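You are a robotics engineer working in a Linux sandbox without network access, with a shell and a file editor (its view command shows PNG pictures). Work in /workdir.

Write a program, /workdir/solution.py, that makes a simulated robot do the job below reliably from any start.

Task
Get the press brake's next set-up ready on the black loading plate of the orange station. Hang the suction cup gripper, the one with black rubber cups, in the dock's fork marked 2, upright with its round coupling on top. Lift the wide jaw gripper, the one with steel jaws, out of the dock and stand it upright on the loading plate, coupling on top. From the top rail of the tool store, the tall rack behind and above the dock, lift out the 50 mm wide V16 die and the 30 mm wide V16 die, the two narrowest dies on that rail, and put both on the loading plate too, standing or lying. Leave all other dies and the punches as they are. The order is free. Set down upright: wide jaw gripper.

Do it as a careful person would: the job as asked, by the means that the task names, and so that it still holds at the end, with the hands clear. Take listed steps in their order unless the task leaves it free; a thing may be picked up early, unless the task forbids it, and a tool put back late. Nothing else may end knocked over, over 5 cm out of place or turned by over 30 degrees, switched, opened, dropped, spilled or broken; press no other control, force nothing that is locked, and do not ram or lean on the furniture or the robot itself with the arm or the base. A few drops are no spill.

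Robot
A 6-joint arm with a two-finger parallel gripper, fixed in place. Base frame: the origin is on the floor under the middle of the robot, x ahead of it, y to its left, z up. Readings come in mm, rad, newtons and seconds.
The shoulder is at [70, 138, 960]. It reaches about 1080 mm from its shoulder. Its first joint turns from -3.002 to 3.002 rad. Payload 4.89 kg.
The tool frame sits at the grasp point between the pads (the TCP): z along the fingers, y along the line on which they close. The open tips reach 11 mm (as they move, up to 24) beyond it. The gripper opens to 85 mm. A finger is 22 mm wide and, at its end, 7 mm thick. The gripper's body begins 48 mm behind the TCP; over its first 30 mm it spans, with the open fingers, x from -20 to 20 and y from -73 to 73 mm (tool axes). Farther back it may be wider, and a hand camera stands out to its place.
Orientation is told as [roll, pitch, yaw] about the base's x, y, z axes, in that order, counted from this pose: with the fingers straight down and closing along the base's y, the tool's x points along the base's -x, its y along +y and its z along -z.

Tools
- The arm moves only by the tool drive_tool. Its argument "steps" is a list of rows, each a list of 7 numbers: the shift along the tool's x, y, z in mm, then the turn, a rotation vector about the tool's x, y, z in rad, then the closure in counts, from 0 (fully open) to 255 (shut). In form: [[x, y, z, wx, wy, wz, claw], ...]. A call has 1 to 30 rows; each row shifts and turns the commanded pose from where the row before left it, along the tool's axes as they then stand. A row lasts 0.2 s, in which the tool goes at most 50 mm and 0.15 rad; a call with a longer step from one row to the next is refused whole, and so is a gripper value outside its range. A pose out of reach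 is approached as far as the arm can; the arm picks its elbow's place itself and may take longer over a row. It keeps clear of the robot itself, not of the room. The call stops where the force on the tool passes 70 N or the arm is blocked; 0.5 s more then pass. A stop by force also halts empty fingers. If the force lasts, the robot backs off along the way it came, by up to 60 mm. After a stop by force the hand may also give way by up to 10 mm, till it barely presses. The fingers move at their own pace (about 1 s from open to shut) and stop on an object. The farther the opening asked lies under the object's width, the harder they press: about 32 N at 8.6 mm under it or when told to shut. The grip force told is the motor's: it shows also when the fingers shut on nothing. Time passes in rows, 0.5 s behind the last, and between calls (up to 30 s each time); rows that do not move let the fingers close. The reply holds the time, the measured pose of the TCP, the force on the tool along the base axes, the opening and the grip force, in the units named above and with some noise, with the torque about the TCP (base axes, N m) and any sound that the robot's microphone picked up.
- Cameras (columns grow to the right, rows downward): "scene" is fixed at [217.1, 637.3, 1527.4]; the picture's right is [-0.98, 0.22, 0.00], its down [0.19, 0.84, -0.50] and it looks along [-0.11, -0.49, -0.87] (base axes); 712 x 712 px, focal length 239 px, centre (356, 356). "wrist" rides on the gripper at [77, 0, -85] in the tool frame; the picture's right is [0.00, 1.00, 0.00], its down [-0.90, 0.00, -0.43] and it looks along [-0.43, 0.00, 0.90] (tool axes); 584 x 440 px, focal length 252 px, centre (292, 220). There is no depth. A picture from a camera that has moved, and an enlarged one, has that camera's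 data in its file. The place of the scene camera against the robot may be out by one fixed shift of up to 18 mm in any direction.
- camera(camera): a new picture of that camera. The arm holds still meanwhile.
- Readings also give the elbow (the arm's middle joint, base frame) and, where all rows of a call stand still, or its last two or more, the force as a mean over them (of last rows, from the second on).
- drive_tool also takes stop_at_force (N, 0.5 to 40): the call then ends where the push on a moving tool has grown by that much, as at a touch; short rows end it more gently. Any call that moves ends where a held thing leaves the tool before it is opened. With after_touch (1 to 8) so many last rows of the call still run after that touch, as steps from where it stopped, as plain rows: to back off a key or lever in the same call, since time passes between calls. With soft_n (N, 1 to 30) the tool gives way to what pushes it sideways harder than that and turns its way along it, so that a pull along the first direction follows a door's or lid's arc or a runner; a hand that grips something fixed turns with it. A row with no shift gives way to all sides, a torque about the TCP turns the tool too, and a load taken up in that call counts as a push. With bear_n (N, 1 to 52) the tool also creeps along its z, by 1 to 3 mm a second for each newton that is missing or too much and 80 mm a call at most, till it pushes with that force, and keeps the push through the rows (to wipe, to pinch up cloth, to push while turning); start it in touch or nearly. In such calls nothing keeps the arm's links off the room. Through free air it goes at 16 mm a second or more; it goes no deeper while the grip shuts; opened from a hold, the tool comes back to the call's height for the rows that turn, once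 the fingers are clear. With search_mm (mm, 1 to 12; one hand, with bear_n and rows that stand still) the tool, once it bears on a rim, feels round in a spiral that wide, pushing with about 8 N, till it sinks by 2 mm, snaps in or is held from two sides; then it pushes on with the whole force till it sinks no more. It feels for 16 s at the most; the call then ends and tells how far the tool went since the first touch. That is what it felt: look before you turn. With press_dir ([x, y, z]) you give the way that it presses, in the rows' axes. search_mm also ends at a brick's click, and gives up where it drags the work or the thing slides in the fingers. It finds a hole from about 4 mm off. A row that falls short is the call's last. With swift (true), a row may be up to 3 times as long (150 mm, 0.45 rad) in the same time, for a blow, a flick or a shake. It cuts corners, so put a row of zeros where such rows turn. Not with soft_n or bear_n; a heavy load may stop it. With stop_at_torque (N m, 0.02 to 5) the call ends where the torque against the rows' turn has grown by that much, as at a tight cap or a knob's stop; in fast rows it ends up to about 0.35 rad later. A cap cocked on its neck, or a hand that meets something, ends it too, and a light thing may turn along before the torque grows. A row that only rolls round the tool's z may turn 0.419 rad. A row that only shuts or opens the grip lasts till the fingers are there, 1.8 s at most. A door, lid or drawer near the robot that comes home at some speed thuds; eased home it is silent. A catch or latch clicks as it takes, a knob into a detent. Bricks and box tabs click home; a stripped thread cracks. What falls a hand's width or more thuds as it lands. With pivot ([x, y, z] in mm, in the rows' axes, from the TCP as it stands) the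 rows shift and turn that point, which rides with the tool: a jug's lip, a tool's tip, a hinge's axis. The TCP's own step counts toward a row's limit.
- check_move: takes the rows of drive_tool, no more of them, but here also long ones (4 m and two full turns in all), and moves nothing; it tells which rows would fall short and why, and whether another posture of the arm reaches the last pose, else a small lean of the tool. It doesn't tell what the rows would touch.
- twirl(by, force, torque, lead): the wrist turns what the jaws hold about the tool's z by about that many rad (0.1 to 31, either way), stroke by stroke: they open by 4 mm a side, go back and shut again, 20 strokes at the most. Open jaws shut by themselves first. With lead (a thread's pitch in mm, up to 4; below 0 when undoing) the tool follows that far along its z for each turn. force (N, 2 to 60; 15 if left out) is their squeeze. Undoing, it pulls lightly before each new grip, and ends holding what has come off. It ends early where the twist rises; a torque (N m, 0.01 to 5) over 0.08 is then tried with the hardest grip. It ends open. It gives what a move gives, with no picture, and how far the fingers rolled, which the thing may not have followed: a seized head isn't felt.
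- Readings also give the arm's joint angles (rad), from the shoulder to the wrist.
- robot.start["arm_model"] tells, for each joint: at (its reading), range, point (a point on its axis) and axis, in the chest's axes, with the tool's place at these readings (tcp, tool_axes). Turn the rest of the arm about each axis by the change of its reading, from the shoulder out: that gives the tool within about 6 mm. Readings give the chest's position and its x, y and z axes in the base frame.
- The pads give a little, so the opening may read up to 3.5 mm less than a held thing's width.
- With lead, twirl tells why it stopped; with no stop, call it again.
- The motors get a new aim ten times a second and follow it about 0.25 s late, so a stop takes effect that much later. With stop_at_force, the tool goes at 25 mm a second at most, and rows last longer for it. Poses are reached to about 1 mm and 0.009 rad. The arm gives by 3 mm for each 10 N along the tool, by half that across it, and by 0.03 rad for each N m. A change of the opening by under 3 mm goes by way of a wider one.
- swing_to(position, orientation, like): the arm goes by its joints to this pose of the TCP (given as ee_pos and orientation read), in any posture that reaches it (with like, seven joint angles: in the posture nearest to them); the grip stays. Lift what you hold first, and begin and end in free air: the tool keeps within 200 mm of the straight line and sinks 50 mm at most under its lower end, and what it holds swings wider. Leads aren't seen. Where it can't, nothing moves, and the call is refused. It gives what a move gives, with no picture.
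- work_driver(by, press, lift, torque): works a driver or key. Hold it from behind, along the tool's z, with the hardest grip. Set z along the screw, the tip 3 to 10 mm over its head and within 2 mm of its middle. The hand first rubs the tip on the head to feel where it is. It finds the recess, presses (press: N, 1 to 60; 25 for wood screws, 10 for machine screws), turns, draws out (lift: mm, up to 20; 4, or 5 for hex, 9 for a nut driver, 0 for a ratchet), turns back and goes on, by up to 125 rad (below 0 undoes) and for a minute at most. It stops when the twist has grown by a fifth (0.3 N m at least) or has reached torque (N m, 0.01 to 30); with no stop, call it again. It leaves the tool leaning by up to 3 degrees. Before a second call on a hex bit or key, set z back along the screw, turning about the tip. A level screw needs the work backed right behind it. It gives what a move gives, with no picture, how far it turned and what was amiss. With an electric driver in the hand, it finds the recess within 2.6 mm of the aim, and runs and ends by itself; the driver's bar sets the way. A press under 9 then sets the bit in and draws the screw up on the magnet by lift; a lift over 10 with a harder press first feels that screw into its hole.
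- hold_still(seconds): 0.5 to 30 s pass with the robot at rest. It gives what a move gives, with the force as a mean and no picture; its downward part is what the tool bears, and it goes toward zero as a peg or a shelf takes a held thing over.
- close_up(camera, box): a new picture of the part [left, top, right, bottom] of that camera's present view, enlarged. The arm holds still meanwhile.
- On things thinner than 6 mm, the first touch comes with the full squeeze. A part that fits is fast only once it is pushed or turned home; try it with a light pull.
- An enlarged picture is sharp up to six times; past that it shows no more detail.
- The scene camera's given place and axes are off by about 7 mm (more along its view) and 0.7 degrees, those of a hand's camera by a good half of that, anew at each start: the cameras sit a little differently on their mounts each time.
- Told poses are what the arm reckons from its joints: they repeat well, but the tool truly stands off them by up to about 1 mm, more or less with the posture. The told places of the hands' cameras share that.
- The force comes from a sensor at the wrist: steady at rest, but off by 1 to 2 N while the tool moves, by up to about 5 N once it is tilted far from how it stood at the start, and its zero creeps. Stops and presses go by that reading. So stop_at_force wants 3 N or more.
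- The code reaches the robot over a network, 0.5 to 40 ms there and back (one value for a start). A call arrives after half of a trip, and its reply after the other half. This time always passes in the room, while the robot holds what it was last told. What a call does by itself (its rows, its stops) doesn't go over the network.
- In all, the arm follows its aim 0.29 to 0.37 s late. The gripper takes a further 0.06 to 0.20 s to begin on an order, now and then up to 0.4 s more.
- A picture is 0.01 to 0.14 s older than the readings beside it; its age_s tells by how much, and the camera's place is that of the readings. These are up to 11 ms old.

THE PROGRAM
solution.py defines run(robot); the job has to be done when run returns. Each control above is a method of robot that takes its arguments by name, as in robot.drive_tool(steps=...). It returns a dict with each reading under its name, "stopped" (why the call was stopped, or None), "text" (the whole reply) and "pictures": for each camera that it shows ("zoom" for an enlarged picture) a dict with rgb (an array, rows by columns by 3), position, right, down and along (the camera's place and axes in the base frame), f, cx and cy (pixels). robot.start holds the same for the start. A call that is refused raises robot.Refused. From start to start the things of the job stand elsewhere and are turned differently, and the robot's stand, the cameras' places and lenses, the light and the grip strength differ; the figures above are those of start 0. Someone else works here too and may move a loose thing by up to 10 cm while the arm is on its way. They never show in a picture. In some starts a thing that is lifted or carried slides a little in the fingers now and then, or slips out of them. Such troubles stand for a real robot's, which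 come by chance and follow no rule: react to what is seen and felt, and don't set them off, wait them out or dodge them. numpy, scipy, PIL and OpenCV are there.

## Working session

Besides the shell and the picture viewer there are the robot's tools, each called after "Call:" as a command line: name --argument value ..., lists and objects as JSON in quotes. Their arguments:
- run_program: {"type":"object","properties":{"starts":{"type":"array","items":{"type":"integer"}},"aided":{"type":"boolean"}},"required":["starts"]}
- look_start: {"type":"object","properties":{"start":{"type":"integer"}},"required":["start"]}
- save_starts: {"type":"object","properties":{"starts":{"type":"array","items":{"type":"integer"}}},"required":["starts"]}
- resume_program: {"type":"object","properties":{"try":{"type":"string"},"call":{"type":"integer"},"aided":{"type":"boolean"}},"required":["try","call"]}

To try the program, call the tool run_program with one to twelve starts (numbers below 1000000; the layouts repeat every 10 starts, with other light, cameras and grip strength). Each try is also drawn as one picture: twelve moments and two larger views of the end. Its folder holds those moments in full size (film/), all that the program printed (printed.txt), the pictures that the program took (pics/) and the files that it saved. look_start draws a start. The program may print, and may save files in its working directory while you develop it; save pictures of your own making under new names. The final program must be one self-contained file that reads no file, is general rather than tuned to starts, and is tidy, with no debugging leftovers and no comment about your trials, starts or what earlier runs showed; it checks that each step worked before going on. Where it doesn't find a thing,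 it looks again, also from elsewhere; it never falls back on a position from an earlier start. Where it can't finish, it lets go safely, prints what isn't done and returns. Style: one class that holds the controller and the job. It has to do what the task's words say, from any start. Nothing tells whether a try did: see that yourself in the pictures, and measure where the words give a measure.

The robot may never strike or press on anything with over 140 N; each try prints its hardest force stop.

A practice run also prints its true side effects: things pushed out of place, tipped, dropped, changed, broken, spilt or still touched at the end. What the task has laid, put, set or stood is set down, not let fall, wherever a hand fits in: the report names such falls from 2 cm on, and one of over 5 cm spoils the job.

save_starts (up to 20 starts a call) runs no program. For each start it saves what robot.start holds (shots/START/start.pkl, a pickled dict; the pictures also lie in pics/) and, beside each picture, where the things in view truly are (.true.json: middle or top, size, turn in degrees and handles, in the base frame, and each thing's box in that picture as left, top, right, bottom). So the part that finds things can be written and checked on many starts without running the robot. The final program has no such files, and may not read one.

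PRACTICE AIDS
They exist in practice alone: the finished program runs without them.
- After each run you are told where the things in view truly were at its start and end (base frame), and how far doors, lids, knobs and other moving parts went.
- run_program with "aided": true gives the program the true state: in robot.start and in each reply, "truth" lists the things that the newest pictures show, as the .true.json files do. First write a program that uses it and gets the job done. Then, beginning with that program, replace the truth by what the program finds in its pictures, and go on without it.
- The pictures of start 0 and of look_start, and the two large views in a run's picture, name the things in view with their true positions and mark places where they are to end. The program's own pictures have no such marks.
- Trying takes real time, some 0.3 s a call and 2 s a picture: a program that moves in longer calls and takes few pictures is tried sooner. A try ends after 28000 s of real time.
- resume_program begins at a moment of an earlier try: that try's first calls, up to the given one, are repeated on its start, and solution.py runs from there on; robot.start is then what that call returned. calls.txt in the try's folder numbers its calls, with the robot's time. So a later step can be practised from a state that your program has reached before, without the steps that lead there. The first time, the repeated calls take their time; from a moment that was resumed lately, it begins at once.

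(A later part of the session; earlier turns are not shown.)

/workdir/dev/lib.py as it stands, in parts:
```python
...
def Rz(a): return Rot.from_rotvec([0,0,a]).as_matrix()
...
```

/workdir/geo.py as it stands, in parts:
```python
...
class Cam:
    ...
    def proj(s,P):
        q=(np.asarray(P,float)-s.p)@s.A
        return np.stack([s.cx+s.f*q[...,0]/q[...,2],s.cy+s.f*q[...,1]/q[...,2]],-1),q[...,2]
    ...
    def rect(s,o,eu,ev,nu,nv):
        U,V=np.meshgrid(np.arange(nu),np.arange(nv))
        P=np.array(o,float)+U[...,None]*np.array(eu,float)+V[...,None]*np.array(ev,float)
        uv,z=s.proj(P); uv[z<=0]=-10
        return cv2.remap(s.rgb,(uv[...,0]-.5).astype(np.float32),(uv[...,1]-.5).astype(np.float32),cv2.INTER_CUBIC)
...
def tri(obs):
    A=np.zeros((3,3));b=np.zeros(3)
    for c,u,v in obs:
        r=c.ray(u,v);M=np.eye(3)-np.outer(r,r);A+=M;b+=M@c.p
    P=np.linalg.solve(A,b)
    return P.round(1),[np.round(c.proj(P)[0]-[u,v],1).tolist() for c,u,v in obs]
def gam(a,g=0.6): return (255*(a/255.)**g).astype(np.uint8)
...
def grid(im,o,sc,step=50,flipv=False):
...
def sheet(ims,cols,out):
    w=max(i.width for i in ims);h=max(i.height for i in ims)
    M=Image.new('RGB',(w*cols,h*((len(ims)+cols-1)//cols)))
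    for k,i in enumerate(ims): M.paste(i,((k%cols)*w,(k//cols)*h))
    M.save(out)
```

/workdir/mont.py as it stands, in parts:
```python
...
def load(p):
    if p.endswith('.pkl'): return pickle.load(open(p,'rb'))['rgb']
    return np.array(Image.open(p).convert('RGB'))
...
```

```bash
cd /workdir; ls runs/013_start1 runs/013_start2 runs/014* ; cat boxes.py; cat mont.py; cat shots/0/pics/*scene.true.json | head -150
```

```text
runs/013_start1:
calls.txt
film
film.png
k0.pkl
k0_z0.pkl
k0_z1.pkl
k1.pkl
k1_z0.pkl
k1_z1.pkl
k2.pkl
k2_z0.pkl
k2_z1.pkl
k3.pkl
k3_z0.pkl
k3_z1.pkl
k4.pkl
k4_z0.pkl
k4_z1.pkl
k5.pkl
k5_z0.pkl
k5_z1.pkl
p0.pkl
p0_z0.pkl
p1.pkl
p1_z0.pkl
p2.pkl
p2_z0.pkl
p3.pkl
p3_z0.pkl
p4.pkl
p4_z0.pkl
p5.pkl
p5_z0.pkl
p6.pkl
p6_z0.pkl
pics
printed.txt
r0.pkl
r0_z0.pkl
r1.pkl
r1_z0.pkl
r2.pkl
r2_z0.pkl
r3.pkl
r3_z0.pkl
solution.py

runs/013_start2:
calls.txt
film
film.png
k0.pkl
k0_z0.pkl
k0_z1.pkl
k1.pkl
k1_z0.pkl
k1_z1.pkl
k2.pkl
k2_z0.pkl
k2_z1.pkl
k3.pkl
k3_z0.pkl
k3_z1.pkl
k4.pkl
k4_z0.pkl
k4_z1.pkl
k5.pkl
k5_z0.pkl
k5_z1.pkl
p0.pkl
p0_z0.pkl
p1.pkl
p1_z0.pkl
p2.pkl
p2_z0.pkl
p3.pkl
p3_z0.pkl
p4.pkl
p4_z0.pkl
p5.pkl
p5_z0.pkl
p6.pkl
p6_z0.pkl
pics
printed.txt
r0.pkl
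r0_z0.pkl
r1.pkl
r1_z0.pkl
r2.pkl
r2_z0.pkl
r3.pkl
r3_z0.pkl
solution.py

runs/014_start1:
calls.txt
film
film.png
pics
printed.txt
s.pkl
solution.py
BOX=[([-95,-115,780],[155,133,800]),   # plate
([-230,35,300],[-95,290,900]),  # tower
([-240,-20,800],[-215,300,1050]),  # arch
([-1800,-70,600],[-260,560,750]),  # conveyor
]
import sys,pickle,numpy as np
from PIL import Image,ImageDraw
def load(p):
    if p.endswith('.pkl'): return pickle.load(open(p,'rb'))['rgb']
    return np.array(Image.open(p).convert('RGB'))
def mont(out,paths,cols=2,g=0.6,sc=1.0):
    ims=[Image.fromarray((255*(load(p)/255.)**g).astype(np.uint8)) for p in paths]
    ims=[i.resize((int(i.width*sc),int(i.height*sc)),Image.LANCZOS) for i in ims]
    w=max(i.width for i in ims);h=max(i.height for i in ims)
    M=Image.new('RGB',(w*cols,h*((len(ims)+cols-1)//cols)))
    for k,(i,p) in enumerate(zip(ims,paths)):
        ImageDraw.Draw(i).text((3,3),'/'.join(p.split('/')[-3:]),fill=(255,255,0))
        M.paste(i,((k%cols)*w,(k//cols)*h))
    M.save(out)
if __name__=='__main__':
    mont(sys.argv[1],sys.argv[5:],int(sys.argv[2]),float(sys.argv[3]),float(sys.argv[4]))
{"time_s": 0.0, "things": [{"name": "suction cup gripper", "centre": [244.0, 607.0, 867.0], "size": [68.0, 68.0, 134.0], "yaw": -162.0, "tilt": 0, "foot_top_z": [800.0, 934.0], "box": [332, 461, 366, 499]}, {"name": "second gripper fork", "top": [443.0, -98.0, 668.0], "size": [90.0, 80.0], "yaw": -135.0}, {"name": "wide jaw gripper", "centre": [549.0, 9.0, 735.0], "size": [68.0, 68.0, 134.0], "yaw": -135.0, "tilt": 0, "foot_top_z": [668.0, 802.0], "box": [231, 322, 260, 352]}, {"name": "black loading plate", "top": [170.0, 608.0, 800.0], "size": [150.0, 220.0], "yaw": -135.0, "box": [306, 420, 430, 567]}]}
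```

```bash
cd /workdir; cat dev/e5.py; python3 mont.py v/a.png 3 0.6 1 runs/013_start2/p{0,1,2,3,4,5}.pkl; python3 mont.py v/b.png 3 0.6 1 runs/013_start2/p{0,1,2,3,4,5}_z0.pkl
```

```text
def run(robot):
    b=B(robot); b.cell()
    def D(deg,tilt=0):
        a=np.radians(deg); x=np.array([np.cos(a),np.sin(a),0]); t=np.radians(tilt)
        return frame(np.array([0,0,-np.cos(t)])-x*np.sin(t),x)
    def view(name,target,dist,R,half=None,zt=None):
        al=R@np.array([-0.43,0,0.903])
        p=np.array(target)-al*dist-R@np.array([77,0,-85])
        b.jgo(p,R); b.go(p,R,tail=1); r=b.snap(name)
        for k,(t,h) in enumerate(zt or []): b.zoom(name+'_z%d'%k,t,h,pic=r['pictures']['wrist'])
    b.jgo([-150,-350,1150],D(180))
    for i,(deg,tilt,d) in enumerate([(180,0,380),(270,0,360),(330,0,360),(240,-25,340),(120,-10,380),(75,0,380),(270,20,380)]):
        view('p%d'%i,[25,5,800],d,D(deg,tilt),zt=[([25,5,800],110)])
    b.jgo([-150,-350,1150],D(180))
    for i,(deg,tilt,d) in enumerate([(90,0,300),(180,0,300),(45,0,300),(135,15,280),(80,25,300),(0,-10,300)]):
        view('k%d'%i,[-230,-710,780],d,D(deg,tilt),zt=[([-306,-720,780],70),([-155,-710,770],70)])
    b.jgo([-300,-600,1150],D(100))
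    for i,(p,z) in enumerate([([-380,-820,1400],[0,-1,0]),([-380,-850,1480],[0,-1,-0.4]),([-450,-850,1420],[0.4,-1,0]),([-300,-850,1420],[-0.4,-1,0])]):
        R=frame(z,[0,0,-1]); b.jgo(p,R); b.go(p,R,tail=1); r=b.snap('r%d'%i); b.zoom('r%d_z0'%i,[-380,-1026,1400],110,pic=r['pictures']['wrist'])
```

View /workdir/v/a.png

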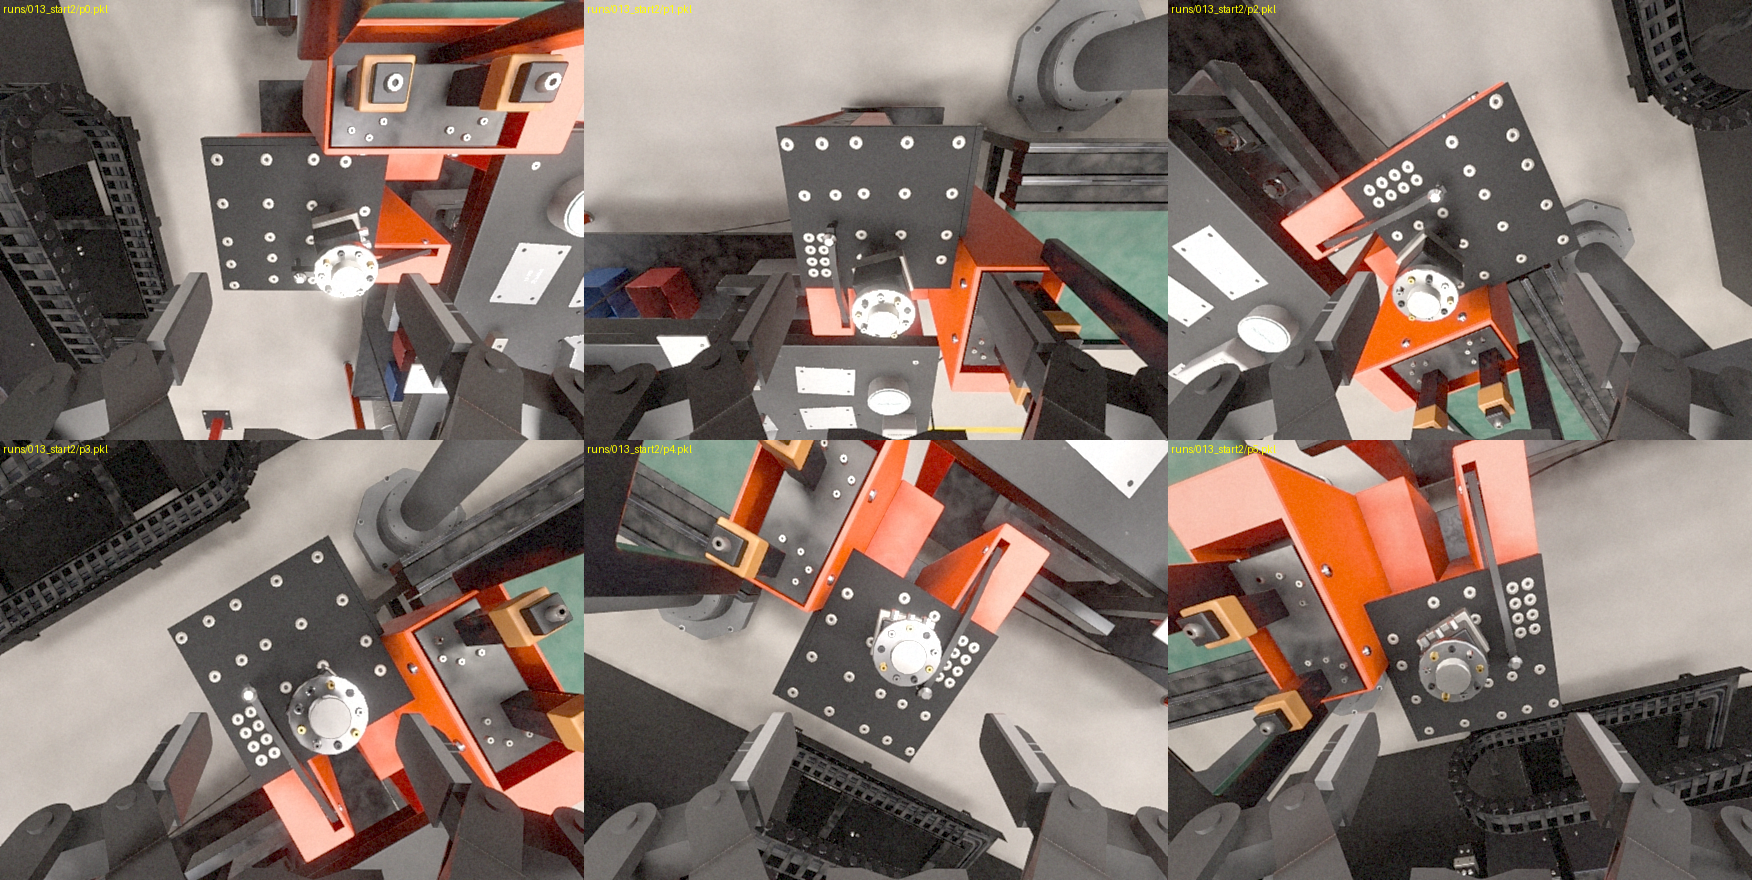

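View /workdir/v/b.png

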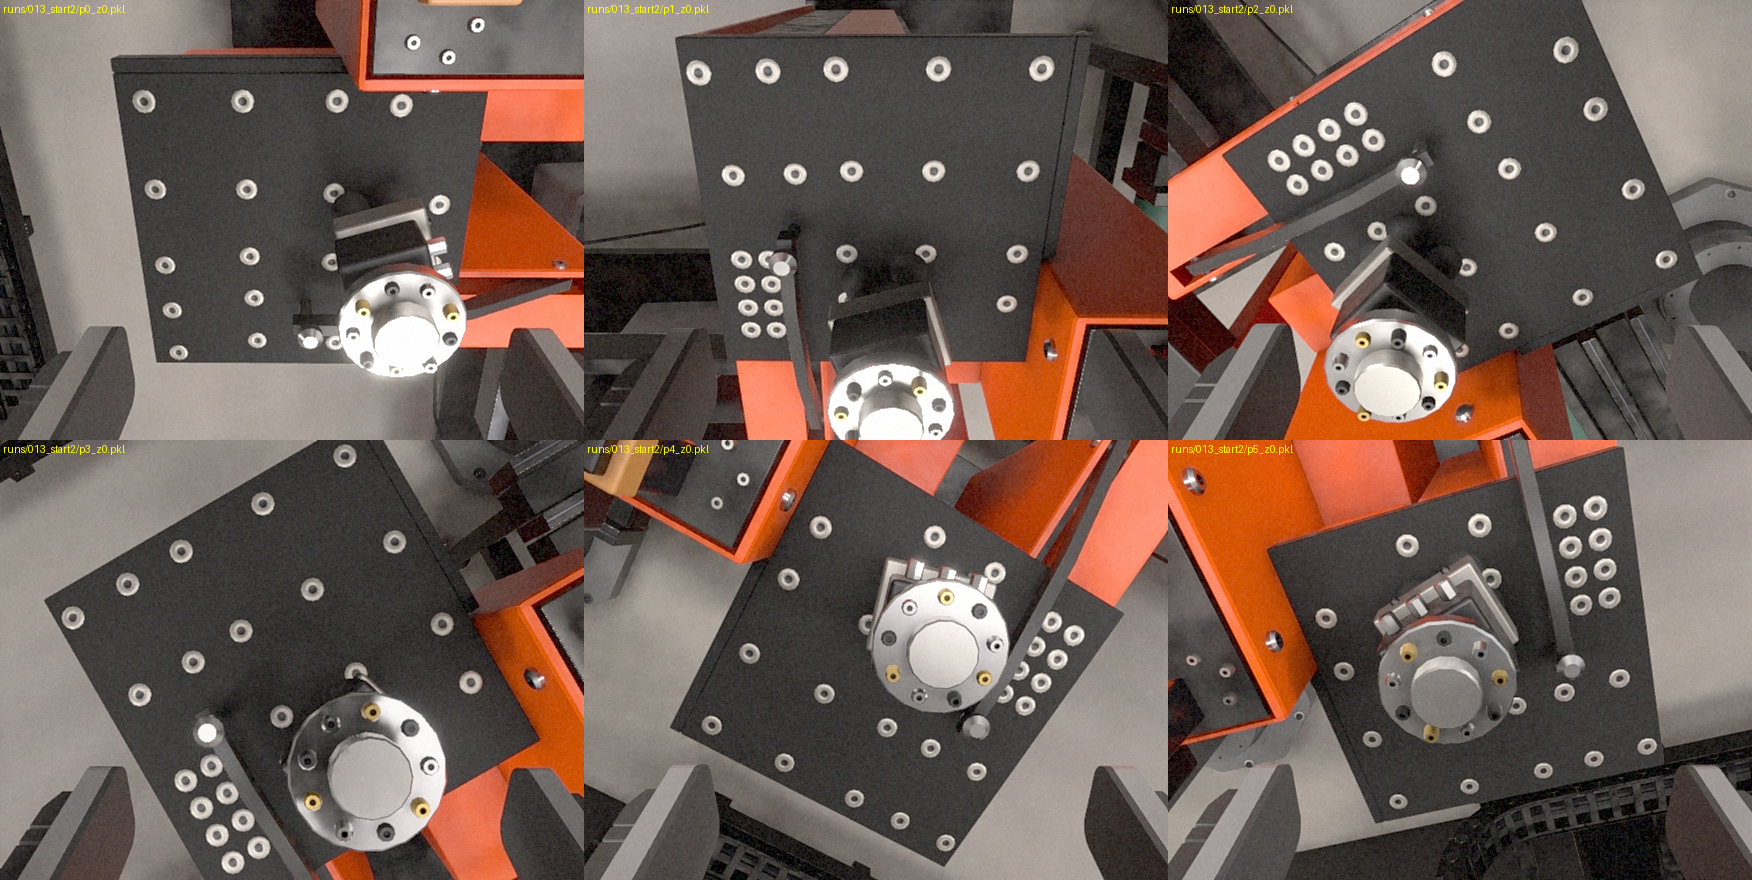

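```bash
cd /workdir; cat > cal.py <<'EOF'
from geo import *
from scipy import ndimage as ni
from scipy.optimize import least_squares
def ring_kernel(res,r0,r1):
    n=int(np.ceil(r1/res))+1; y,x=np.mgrid[-n:n+1,-n:n+1]*res; r=np.hypot(x,y)
    k=np.clip((r-r0)/res+.5,0,1)*np.clip((r1-r)/res+.5,0,1) if r0>0 else np.clip((r1-r)/res+.5,0,1)
    return k.astype(np.float32),np.arctan2(y,x)
def rings(c,z=800,lo=(-140,-160),hi=(200,180),res=0.5):
    nu,nv=int((hi[0]-lo[0])/res),int((hi[1]-lo[1])/res)
    im=c.rect([lo[0],lo[1],z],[res,0,0],[0,res,0],nu,nv).astype(np.float32)
    g=im.min(2)
    k,a=ring_kernel(res,3.2,6.2); ko,ao=ring_kernel(res,8.3,10.5); ki,_=ring_kernel(res,0,2)
    ins=[];outs=[]
    for s in range(6):
        m=k*(np.cos(a-s*np.pi/3)>=np.cos(np.pi/6)); ins.append(cv2.filter2D(g,-1,m/m.sum()))
        m=ko*(np.cos(ao-s*np.pi/3)>=np.cos(np.pi/6)); outs.append(cv2.filter2D(im.max(2),-1,m/m.sum()))
    I=np.min(ins,0);O=np.max(outs,0);Im=np.mean(ins,0)
    S=(I-O)/(Im+20)
    pk=(S==ni.maximum_filter(S,int(8/res)))&(S>0.25)
    out=[]
    for v,u in zip(*np.nonzero(pk)):
        n=int(9/res); p=np.array([u,v],float)
        for it in range(3):
            w=cv2.getRectSubPix(g,(2*n+1,2*n+1),tuple(p)); y,x=np.mgrid[-n:n+1,-n:n+1]; r=np.hypot(x,y)*res
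            t=np.clip((w-O[v,u])/(I[v,u]-O[v,u])*2-0.5,0,1); t[r<4.5]=1; t[r>9]=0
            p=p+[(t*x).sum()/t.sum(),(t*y).sum()/t.sum()]
        out.append([lo[0]+p[0]*res,lo[1]+p[1]*res,S[v,u],np.sqrt(t.sum()/np.pi)*res])
    return np.array(out),im
if __name__=='__main__':
    ims=[]
    for i in range(6):
        c=Cam(f'runs/013_start2/p{i}_z0.pkl'); r,im=rings(c)
        im=Image.fromarray(gam(im)); d=ImageDraw.Draw(im)
        for x,y,s,rr in r: u,v=(x+140)*2,(y+160)*2; d.ellipse([u-16,v-16,u+16,v+16],outline=(0,255,0)); d.text((u+14,v+10),'%.2f %.1f'%(s,rr),fill=(255,255,0))
        ims.append(im.resize((600,600)))
    sheet(ims,3,'v/a.png')
EOF
python3 cal.py
```

```text
(no output)
```

View /workdir/v/a.png

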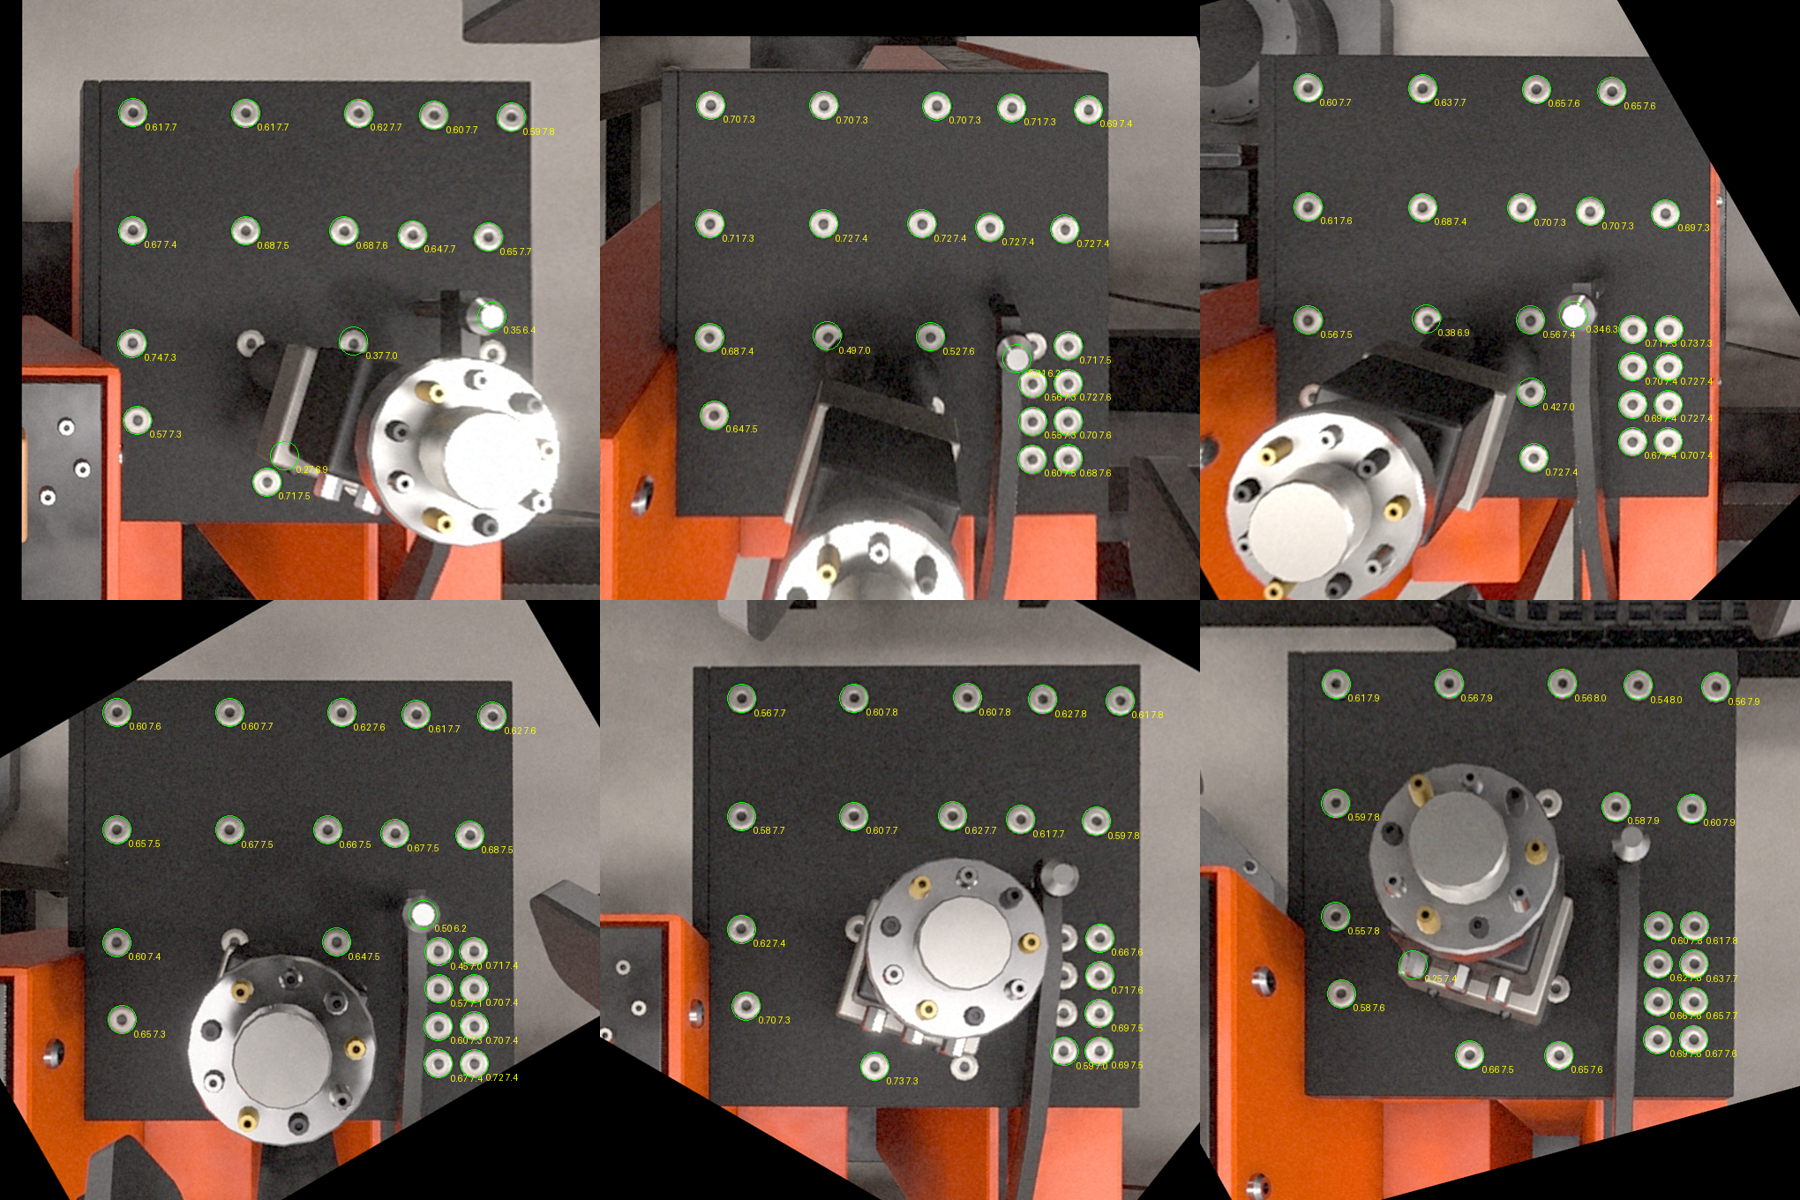

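```bash
cd /workdir; cat > ba.py <<'EOF'
from cal import *
import sys
S0=np.array([(-65,-96),(-1,-96),(63,-96),(106,-95),(150,-94),(-65,-29),(-1,-29),(55,-29),(93,-27),(136,-26),(-65,35),(2,35),(60,35),(-62,78),(6,78),(60,76),(11,113),(60,113)]+[(x,y) for x in (118,138) for y in (40,61,83,104)],float)
def match(r):
    best=(0,None)
    for p in r[:,:2]:
        for s in S0:
            t=p-s
            if np.hypot(*t)>30: continue
            D=np.linalg.norm(r[:,None,:2]-t-S0[None],axis=2); n=(D.min(1)<4).sum()
            if n>best[0]: best=(n,D)
    D=best[1]; return [(i,D[i].argmin()) for i in range(len(r)) if D[i].min()<5 and r[i,2]>0.53]
runs=['runs/013_start1','runs/013_start2']
try: obs=pickle.load(open('v/obs.pkl','rb'))
except:
    obs=[]
    for k,run in enumerate(runs):
        for i in range(7):
            for suf in ('','_z0'):
                c=Cam(f'{run}/p{i}{suf}.pkl'); r,_=rings(c); m=match(r)
                xy=[];ids=[]
                for a,b in m:
                    q=(np.array([*r[a,:2],800])-c.p)@c.A; xy.append(q[:2]/q[2]); ids.append(b)
                obs.append((k,i,suf,c.p,c.A,np.array(xy),np.array(ids))); print(run,i,suf,len(m))
    pickle.dump(obs,open('v/obs.pkl','wb'))
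def solve(obs,intr=False):
    def res(x,sp=False):
        S=np.column_stack([x[:52].reshape(26,2),np.full(26,x[52])]); out=[]
        for k,i,suf,p,A,xy,ids in obs:
            h=x[53+k*8:61+k*8]
            P=S[ids]
            if k==1: P=P@Rz(x[71]*1e-3).T+[x[69],x[70],0]
            q=(P-p-A@h[3:6])@(A@Rot.from_rotvec(h[:3]*1e-3).as_matrix())
            u=q[:,:2]/q[:,2:]; u=u*(1+h[6]*1e-3+h[7]*1e-3*(u**2).sum(1,keepdims=True))
            out.append(((u-xy)*q[:,2:]).ravel())
        if sp: return out
        w=0 if intr else 100
        return np.concatenate(out+[x[[59,60,67,68]]*w,x[69:72]*0.01])
    x0=np.r_[S0.ravel(),800,np.zeros(19)]
    r=least_squares(res,x0,loss='soft_l1',f_scale=0.3); x=r.x
    print('z',x[52].round(2),'h',x[53:61].round(2),x[61:69].round(2),'cell2',x[69:].round(2))
    for o,e in zip(obs,res(x,True)): e=e.reshape(-1,2); print(o[:3],len(e),'mean',e.mean(0).round(2),'sd',e.std(0).round(2))
    return x
np.set_printoptions(suppress=True,linewidth=200)
x=solve([o for o in obs if o[2]])
print(x[:52].reshape(26,2).round(2).tolist())
x=solve([o for o in obs if o[2]],True)
x=solve([o for o in obs if not o[2]],True)
EOF
python3 ba.py
```

```text
runs/013_start1 0  9
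runs/013_start1 0 _z0 16
runs/013_start1 1  16
runs/013_start1 1 _z0 17
runs/013_start1 2  17
runs/013_start1 2 _z0 21
runs/013_start1 3  19
runs/013_start1 3 _z0 19
runs/013_start1 4  13
runs/013_start1 4 _z0 17
runs/013_start1 5  11
runs/013_start1 5 _z0 22
runs/013_start1 6  7
runs/013_start1 6 _z0 11
runs/013_start2 0  9
runs/013_start2 0 _z0 13
runs/013_start2 1  18
runs/013_start2 1 _z0 19
runs/013_start2 2  20
runs/013_start2 2 _z0 20
runs/013_start2 3  20
runs/013_start2 3 _z0 20
runs/013_start2 4  12
runs/013_start2 4 _z0 18
runs/013_start2 5  9
runs/013_start2 5 _z0 20
runs/013_start2 6  11
runs/013_start2 6 _z0 16
z 799.0 h [ 4.24 -4.5   9.48  0.73 -1.1   2.12  0.   -0.  ] [  7.32 -11.03  -2.72  -3.98  -1.93   4.     0.     0.  ] cell2 [-1.03  1.76  5.2 ]
(0, 0, '_z0') 16 mean [-0.01 -0.13] sd [0.1 0.1]
(0, 1, '_z0') 17 mean [-0.01  0.09] sd [0.05 0.16]
(0, 2, '_z0') 21 mean [ 0.01 -0.  ] sd [0.07 0.11]
(0, 3, '_z0') 19 mean [ 0.02 -0.03] sd [0.07 0.08]
(0, 4, '_z0') 17 mean [-0.12  0.06] sd [0.08 0.08]
(0, 5, '_z0') 22 mean [ 0.14 -0.09] sd [0.16 0.14]
(0, 6, '_z0') 11 mean [-0.05  0.16] sd [0.07 0.1 ]
(1, 0, '_z0') 13 mean [-0.25 -0.05] sd [0.09 0.09]
(1, 1, '_z0') 19 mean [0.19 0.03] sd [0.04 0.13]
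(1, 2, '_z0') 20 mean [-0.1   0.05] sd [0.06 0.07]
(1, 3, '_z0') 20 mean [ 0.07 -0.  ] sd [0.06 0.08]
(1, 4, '_z0') 18 mean [0.01 0.06] sd [0.11 0.09]
(1, 5, '_z0') 20 mean [ 0.09 -0.09] sd [0.07 0.13]
(1, 6, '_z0') 16 mean [-0.15 -0.04] sd [0.06 0.05]
[[-67.74, -104.78], [-4.59, -104.97], [58.53, -105.18], [100.63, -104.25], [143.68, -103.37], [-67.47, -38.67], [-4.36, -38.82], [50.78, -38.97], [88.8, -37.11], [130.86, -36.21], [-67.24, 24.49], [-1.18, 24.29], [55.91, 24.09], [-64.07, 67.59], [3.95, 64.3], [55.96, 64.18], [8.06, 101.36], [58.13, 101.16], [113.11, 28.87], [113.28, 49.94], [113.29, 70.95], [113.36, 92.0], [133.11, 28.85], [133.16, 49.88], [133.21, 70.89], [133.26, 91.9]]
z 798.95 h [ 3.46 -4.34  9.41  0.68 -1.38  1.37  6.22 -3.54] [  7.07 -11.38  -2.14  -3.83  -2.03   4.82   1.78  -4.59] cell2 [-1.04  1.79  4.48]
(0, 0, '_z0') 16 mean [-0.02 -0.13] sd [0.09 0.1 ]
(0, 1, '_z0') 17 mean [-0.02  0.1 ] sd [0.07 0.14]
(0, 2, '_z0') 21 mean [ 0.02 -0.  ] sd [0.08 0.1 ]
(0, 3, '_z0') 19 mean [ 0.02 -0.03] sd [0.07 0.08]
(0, 4, '_z0') 17 mean [-0.13  0.05] sd [0.08 0.07]
(0, 5, '_z0') 22 mean [ 0.14 -0.08] sd [0.14 0.15]
(0, 6, '_z0') 11 mean [-0.05  0.16] sd [0.06 0.07]
(1, 0, '_z0') 13 mean [-0.25 -0.05] sd [0.08 0.09]
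(1, 1, '_z0') 19 mean [0.19 0.02] sd [0.04 0.13]
(1, 2, '_z0') 20 mean [-0.09  0.05] sd [0.06 0.07]
(1, 3, '_z0') 20 mean [0.07 0.01] sd [0.06 0.07]
(1, 4, '_z0') 18 mean [0.01 0.06] sd [0.11 0.1 ]
(1, 5, '_z0') 20 mean [ 0.09 -0.09] sd [0.08 0.14]
(1, 6, '_z0') 16 mean [-0.16 -0.04] sd [0.06 0.05]
z 798.68 h [  3.24  -5.54   9.59   1.08  -1.46   5.59  -0.3  -12.42] [  5.76 -11.46  -0.46  -3.79  -2.47   5.93   4.18  -9.63] cell2 [-0.99  1.78  3.28]
(0, 0, '') 9 mean [ 0.03 -0.18] sd [0.07 0.09]
(0, 1, '') 16 mean [-0.01  0.06] sd [0.06 0.09]
(0, 2, '') 17 mean [-0.01 -0.09] sd [0.06 0.07]
(0, 3, '') 19 mean [0.02 0.  ] sd [0.07 0.08]
(0, 4, '') 13 mean [-0.03  0.  ] sd [0.07 0.08]
(0, 5, '') 11 mean [0.04 0.09] sd [0.14 0.06]
(0, 6, '') 7 mean [-0.05  0.15] sd [0.05 0.07]
(1, 0, '') 9 mean [-0.16 -0.15] sd [0.08 0.11]
(1, 1, '') 18 mean [0.14 0.04] sd [0.05 0.07]
(1, 2, '') 20 mean [-0.08  0.  ] sd [0.05 0.06]
(1, 3, '') 20 mean [ 0.06 -0.  ] sd [0.07 0.05]
(1, 4, '') 12 mean [0.03 0.06] sd [0.13 0.1 ]
(1, 5, '') 9 mean [0.11 0.04] sd [0.07 0.07]
(1, 6, '') 11 mean [-0.22 -0.04] sd [0.05 0.05]
```

```bash
cd /workdir; python3 mont.py v/a.png 3 0.6 1 runs/013_start2/k{0,1,2,3,4,5}.pkl; python3 mont.py v/b.png 3 0.6 1 runs/013_start2/k{0,1,2,3,4,5}_z0.pkl
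```

```text
(no output)
```

View /workdir/v/a.png

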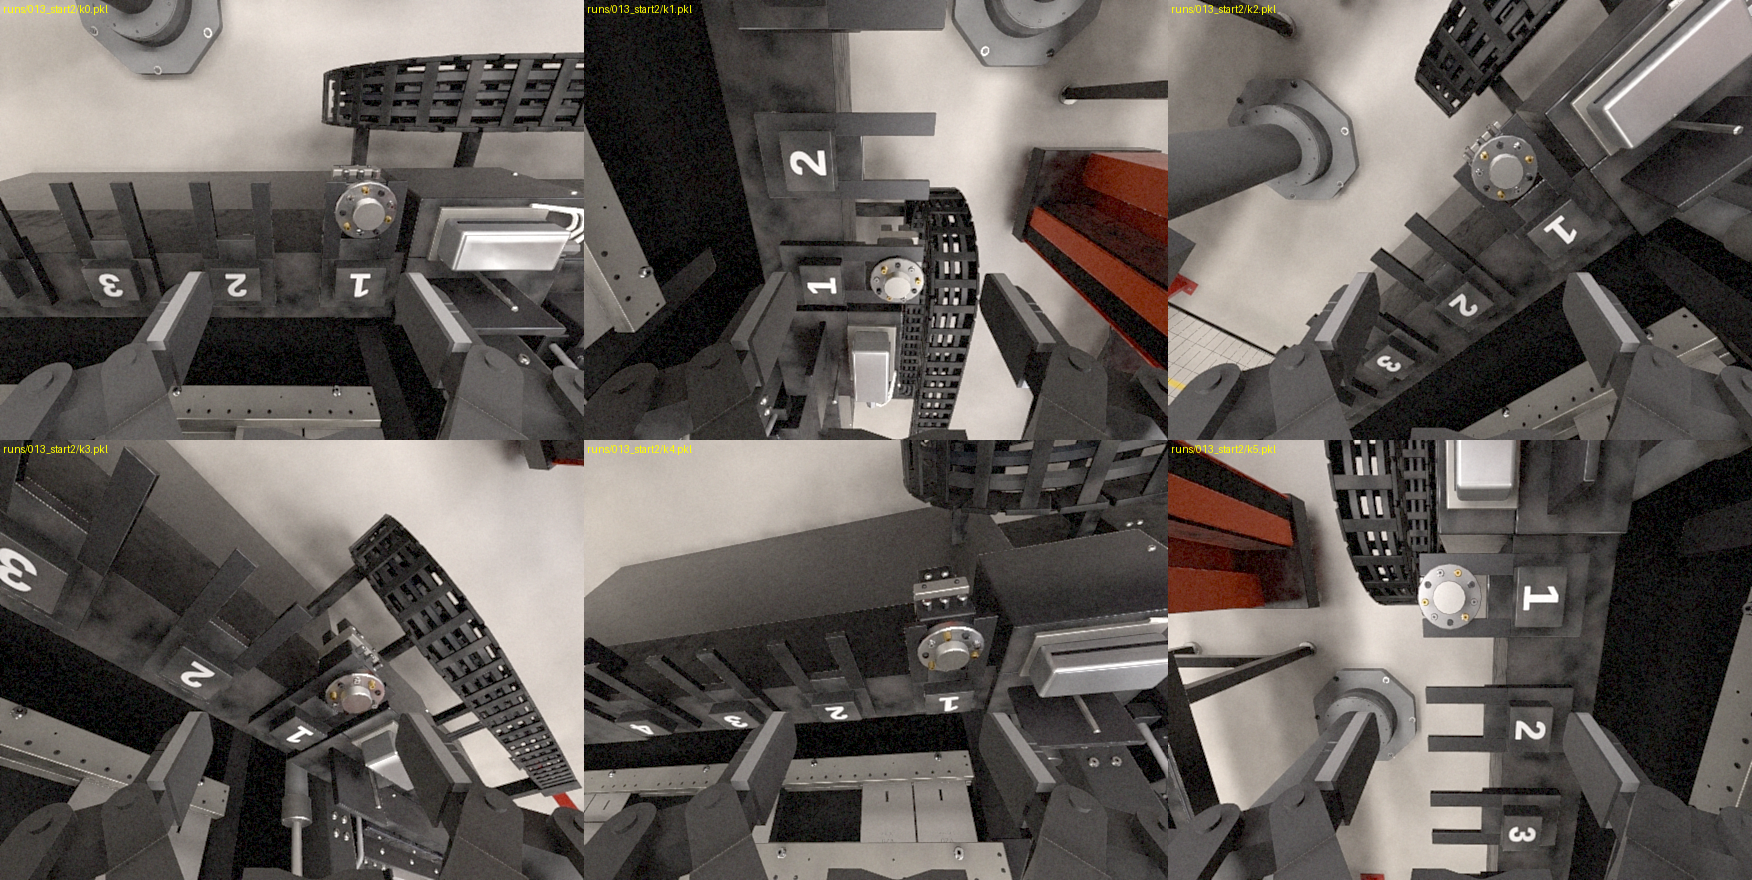

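View /workdir/v/b.png

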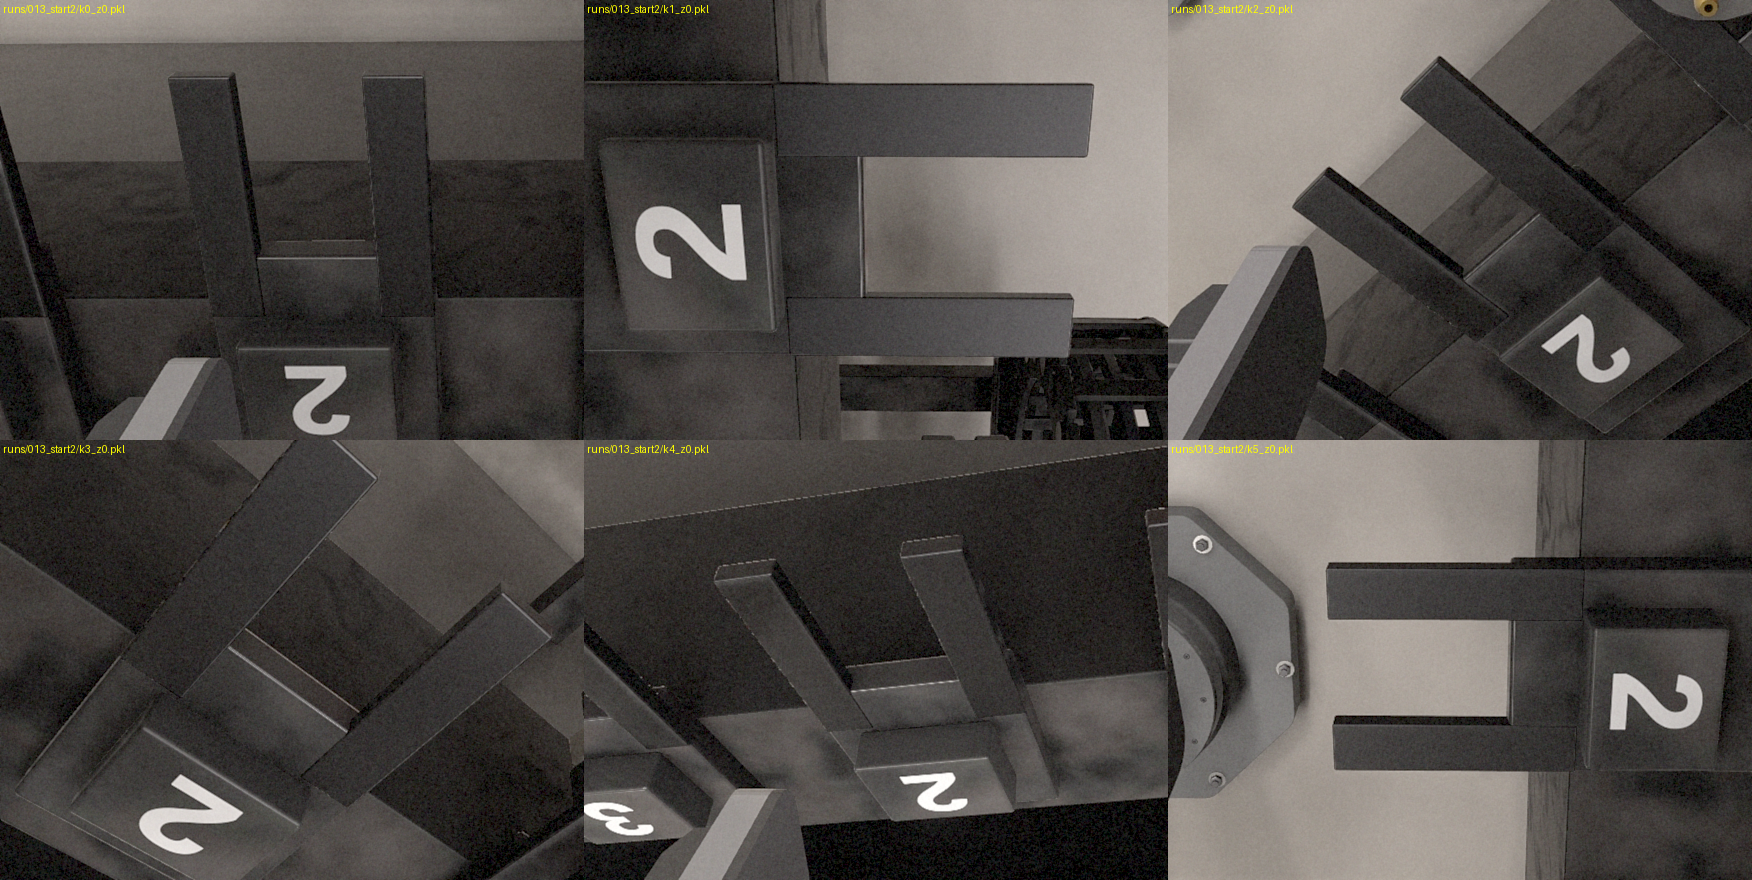

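```bash
cd /workdir; cat > ba2.py <<'EOF'
from cal import *
np.set_printoptions(suppress=True,linewidth=200)
obs=pickle.load(open('v/obs.pkl','rb'))
S0=np.array([[-67.74, -104.78], [-4.59, -104.97], [58.53, -105.18], [100.63, -104.25], [143.68, -103.37], [-67.47, -38.67], [-4.36, -38.82], [50.78, -38.97], [88.8, -37.11], [130.86, -36.21], [-67.24, 24.49], [-1.18, 24.29], [55.91, 24.09], [-64.07, 67.59], [3.95, 64.3], [55.96, 64.18], [8.06, 101.36], [58.13, 101.16], [113.11, 28.87], [113.28, 49.94], [113.29, 70.95], [113.36, 92.0], [133.11, 28.85], [133.16, 49.88], [133.21, 70.89], [133.26, 91.9]])
def fit(S0):
    # square the pattern up
    a=np.mean([np.arctan2(*(S0[2]-S0[0])[::-1]),-np.arctan2(*(S0[10]-S0[0]))])
    return (S0@Rz(-a)[:2,:2].T),a
S,a=fit(S0); print(a); print(S.round(2).tolist())
for k in (0,1):
  for suf in ('_z0',''):
    O=[o for o in obs if o[0]==k and o[2]==suf]
    def res(x):
        P3=np.column_stack([S,np.full(26,800.)])@Rz(x[9]*1e-3).T+x[6:9]; out=[]
        for _,i,suf,p,A,xy,ids in O:
            q=(P3[ids]-p-A@x[3:6])@(A@Rot.from_rotvec(x[:3]*1e-3).as_matrix())
            out.append(((q[:,:2]/q[:,2:]-xy)*q[:,2:]).ravel())
        return np.concatenate(out)
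    r=least_squares(res,np.zeros(10),loss='soft_l1',f_scale=0.3); print(k,suf,r.x.round(2),r.fun.std().round(3))
EOF
python3 ba2.py; grep -h "jgo\|move" runs/013_start2/printed.txt | head -5
```

```text
-0.0035178292791283637
[[-67.37, -105.02], [-4.22, -104.99], [58.9, -104.97], [101.0, -103.9], [144.04, -102.86], [-67.33, -38.91], [-4.22, -38.84], [50.92, -38.79], [88.93, -36.8], [130.99, -35.75], [-67.33, 24.25], [-1.27, 24.29], [55.82, 24.29], [-64.31, 67.36], [3.72, 64.31], [55.73, 64.38], [7.7, 101.39], [57.77, 101.36], [113.01, 29.27], [113.1, 50.34], [113.04, 71.35], [113.04, 92.4], [133.01, 29.32], [132.98, 50.35], [132.96, 71.36], [132.94, 92.37]]
0 _z0 [ 4.23 -4.72  9.81  0.82 -1.15  2.22 -0.01  0.01 -1.12 -3.9 ] 0.132
0  [ 3.   -5.4   9.13  1.06 -1.6   2.1   0.01  0.11 -1.42 -3.48] 0.102
1 _z0 [  7.33 -10.62  -3.63  -4.13  -1.88   3.91  -1.02   1.73  -0.89   2.67] 0.133
1  [  6.11 -10.59  -2.53  -4.15  -2.32   3.86  -0.96   1.86  -1.16   1.5 ] 0.128
jgo [-149.8 -350.  1150.1] err [0.2 0.  0.1] [-0.002  0.     0.002] q [-0.454 -0.028  1.58   1.553  1.573 -0.454] [-0.     0.    -0.001  0.001  0.002 -0.   ] F [-0.1, -0.5, 0.1] T [0.06, 0.01, -0.01] w 85.1 t 2.9 None
jgo [ -61.2    4.9 1058. ] err [ 0.2 -0.1 -0.1] [-0.002  0.     0.002] q [0.218 0.325 1.407 1.731 1.573 0.216] [ 0.001  0.001 -0.001 -0.001  0.002 -0.001] F [-0.1, -0.8, 0.3] T [0.1, -0.01, -0.01] w 85.1 t 5.7 None
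move-> [ -61.1    4.4 1058.1] err [ 0.3 -0.6 -0. ] [0.    0.    0.002] q [0.216, 0.325, 0.0, 1.407, 1.731, 1.571, 0.215] F [-0.2, -0.6, 0.2] T [0.07, 0.0, -0.02] w 85.1 0.1 t 6.8 None []
jgo [  24.8  -73.4 1040.2] err [-0.2 -0.6  0.1] [-0.     0.005 -0.007] q [ 0.077  0.463  1.258  1.719  1.566 -1.487] [-0.002 -0.001  0.002 -0.    -0.005  0.005] F [-0.6, 0.0, 0.3] T [-0.02, -0.07, -0.01] w 85.1 t 10.0 None
move-> [  25.6  -72.4 1040.2] err [0.6 0.4 0.1] [0.    0.004 0.   ] q [0.079, 0.464, 0.0, 1.255, 1.719, 1.567, -1.494] F [-0.4, -0.2, 0.1] T [0.03, -0.05, -0.01] w 85.1 0.0 t 11.1 None []
```

```bash
cd /workdir; cat > cc.py <<'EOF'
from geo import *
np.set_printoptions(suppress=True,linewidth=200)
H={1:[4.23,-4.72,9.81,0.82,-1.15,2.22],2:[7.33,-10.62,-3.63,-4.13,-1.88,3.91]}
def cam(path,k=None):
    k=k or int(path.split('start')[1][0]); c=Cam(path); h=np.array(H[k])
    c.p=c.p+c.A@h[3:]; c.A=c.A@Rot.from_rotvec(h[:3]*1e-3).as_matrix(); return c
EOF
cat > t.py <<'EOF'
from cc import *
from scipy import ndimage as ni
for k in (1,2):
    for name,x0 in (('1',-155),('2',-306),('3',-457)):
        obs=[]
        for i in range(6):
            for suf in ['','_z0','_z1']:
                c=cam(f'runs/013_start{k}/k{i}{suf}.pkl')
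                res=0.25; im=c.rect([x0-30,-815,798],[res,0,0],[0,res,0],240,280); g=im.min(2).astype(float)
                if (im.max(2)==0).mean()>0.02 or g.max()<90: continue
                t=(np.percentile(g,99)+np.median(g))/2; L,n=ni.label(g>t)
                if n==0: continue
                j=np.argmax(ni.sum(g>t,L,range(1,n+1)))+1; m=L==j
                v,u=ni.center_of_mass(m); P=np.array([x0-30+u*res,-815+v*res,798]); 
                print(k,name,i,suf,P.round(1),'area',m.sum()*res*res)
                if 250<m.sum()*res*res<450: obs.append((c,*c.proj(P)[0]))
        if len(obs)>1: print('TRI',k,name,tri(obs))
EOF
python3 t.py
```

```text
1 1 0  [-154.2 -786.6  798. ] area 450.5625
1 1 1  [-152.8 -785.4  798. ] area 460.4375
1 1 1 _z1 [-152.9 -785.4  798. ] area 383.0625
1 1 2  [-155.1 -786.   798. ] area 434.0
1 1 3  [-152.  -787.2  798. ] area 477.9375
1 1 3 _z1 [-152.1 -787.2  798. ] area 398.625
1 1 4  [-154.1 -788.9  798. ] area 502.4375
1 1 4 _z1 [-154.2 -788.9  798. ] area 400.1875
1 1 5  [-155. -785.  798.] area 424.25
TRI 1 1 (array([-154.9, -784.5,  800.5]), [[0.6, -0.0], [0.1, 0.0], [-0.2, -0.2], [-0.4, 0.1], [0.1, -0.1]])
1 2 0  [-307.  -786.6  798. ] area 515.25
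1 2 1  [-305.5 -785.8  798. ] area 494.3125
1 2 2  [-307.6 -786.1  798. ] area 511.1875
1 2 2 _z0 [-307.6 -786.3  798. ] area 447.625
1 2 3  [-305.3 -787.7  798. ] area 518.3125
1 2 4  [-307.7 -789.   798. ] area 598.75
1 2 4 _z0 [-307.6 -788.9  798. ] area 486.75
1 2 5  [-307.3 -785.3  798. ] area 508.125
1 2 5 _z0 [-307.4 -785.5  798. ] area 443.6875
TRI 1 2 (array([-306.2, -784.9,  800.1]), [[-0.1, 0.0], [0.0, -0.0]])
1 3 0  [-465.2 -786.7  798. ] area 514.0
1 3 2  [-465.7 -786.3  798. ] area 544.25
1 3 4  [-465.9 -788.6  798. ] area 608.75
1 3 5  [-465.3 -785.   798. ] area 509.8125
2 1 0  [-153.3 -783.4  798. ] area 421.3125
2 1 1  [-152.9 -782.7  798. ] area 429.6875
2 1 1 _z1 [-152.9 -782.5  798. ] area 372.875
2 1 2  [-154.3 -783.2  798. ] area 410.5625
2 1 3  [-152.7 -783.7  798. ] area 447.25
2 1 3 _z1 [-152.8 -783.6  798. ] area 381.125
2 1 4  [-153.7 -785.4  798. ] area 450.9375
2 1 4 _z1 [-153.9 -785.1  798. ] area 384.1875
2 1 5  [-154.5 -782.8  798. ] area 403.625
TRI 2 1 (array([-154.2, -782.2,  799.5]), [[-0.3, -0.0], [0.1, -0.0], [-0.3, -0.2], [0.0, -0.0], [0.0, 0.1], [0.2, 0.5], [0.0, -0.2], [-0.1, -0.2]])
2 2 0  [-306.1 -785.3  798. ] area 488.0
2 2 1  [-305.3 -784.   798. ] area 476.625
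2 2 1 _z0 [-305.3 -784.   798. ] area 435.1875
2 2 2  [-307.1 -784.7  798. ] area 488.0625
2 2 2 _z0 [-307.1 -784.8  798. ] area 444.375
2 2 3  [-305.3 -785.5  798. ] area 491.875
2 2 4  [-307.  -787.3  798. ] area 555.8125
2 2 4 _z0 [-307.1 -787.4  798. ] area 470.5
2 2 5  [-307.1 -784.3  798. ] area 486.75
2 2 5 _z0 [-307.1 -784.3  798. ] area 438.6875
TRI 2 2 (array([-305.8, -783.5,  800. ]), [[-0.2, -0.1], [0.1, 0.2], [-0.5, -0.2]])
2 3 0  [-464.8 -786.7  798. ] area 492.375
2 3 2  [-465.6 -785.9  798. ] area 510.4375
2 3 4  [-466.7 -789.3  798. ] area 561.125
2 3 5  [-465.5 -785.2  798. ] area 500.0625
```

```bash
cd /workdir; cat > t.py <<'EOF'
from cc import *
ims=[]
for k,n in ((2,'k1_z0'),(2,'k5_z0'),(2,'k4_z0'),(2,'k0_z0'),(2,'k3_z0'),(1,'k5_z0')):
    c=cam(f'runs/013_start{k}/{n}.pkl'); sc=3
    im=c.rect([-390,-630,778],[1/sc,0,0],[0,-1/sc,0],170*sc,200*sc)
    ims.append(grid(gam(im,0.45),(-390,-630),sc,10))
sheet(ims,3,'v/a.png')
EOF
python3 t.py;  python3 mont.py v/b.png 3 0.6 1 runs/013_start2/k{0,1,2,3,4,5}_z1.pkl
```

```text
(no output)
```

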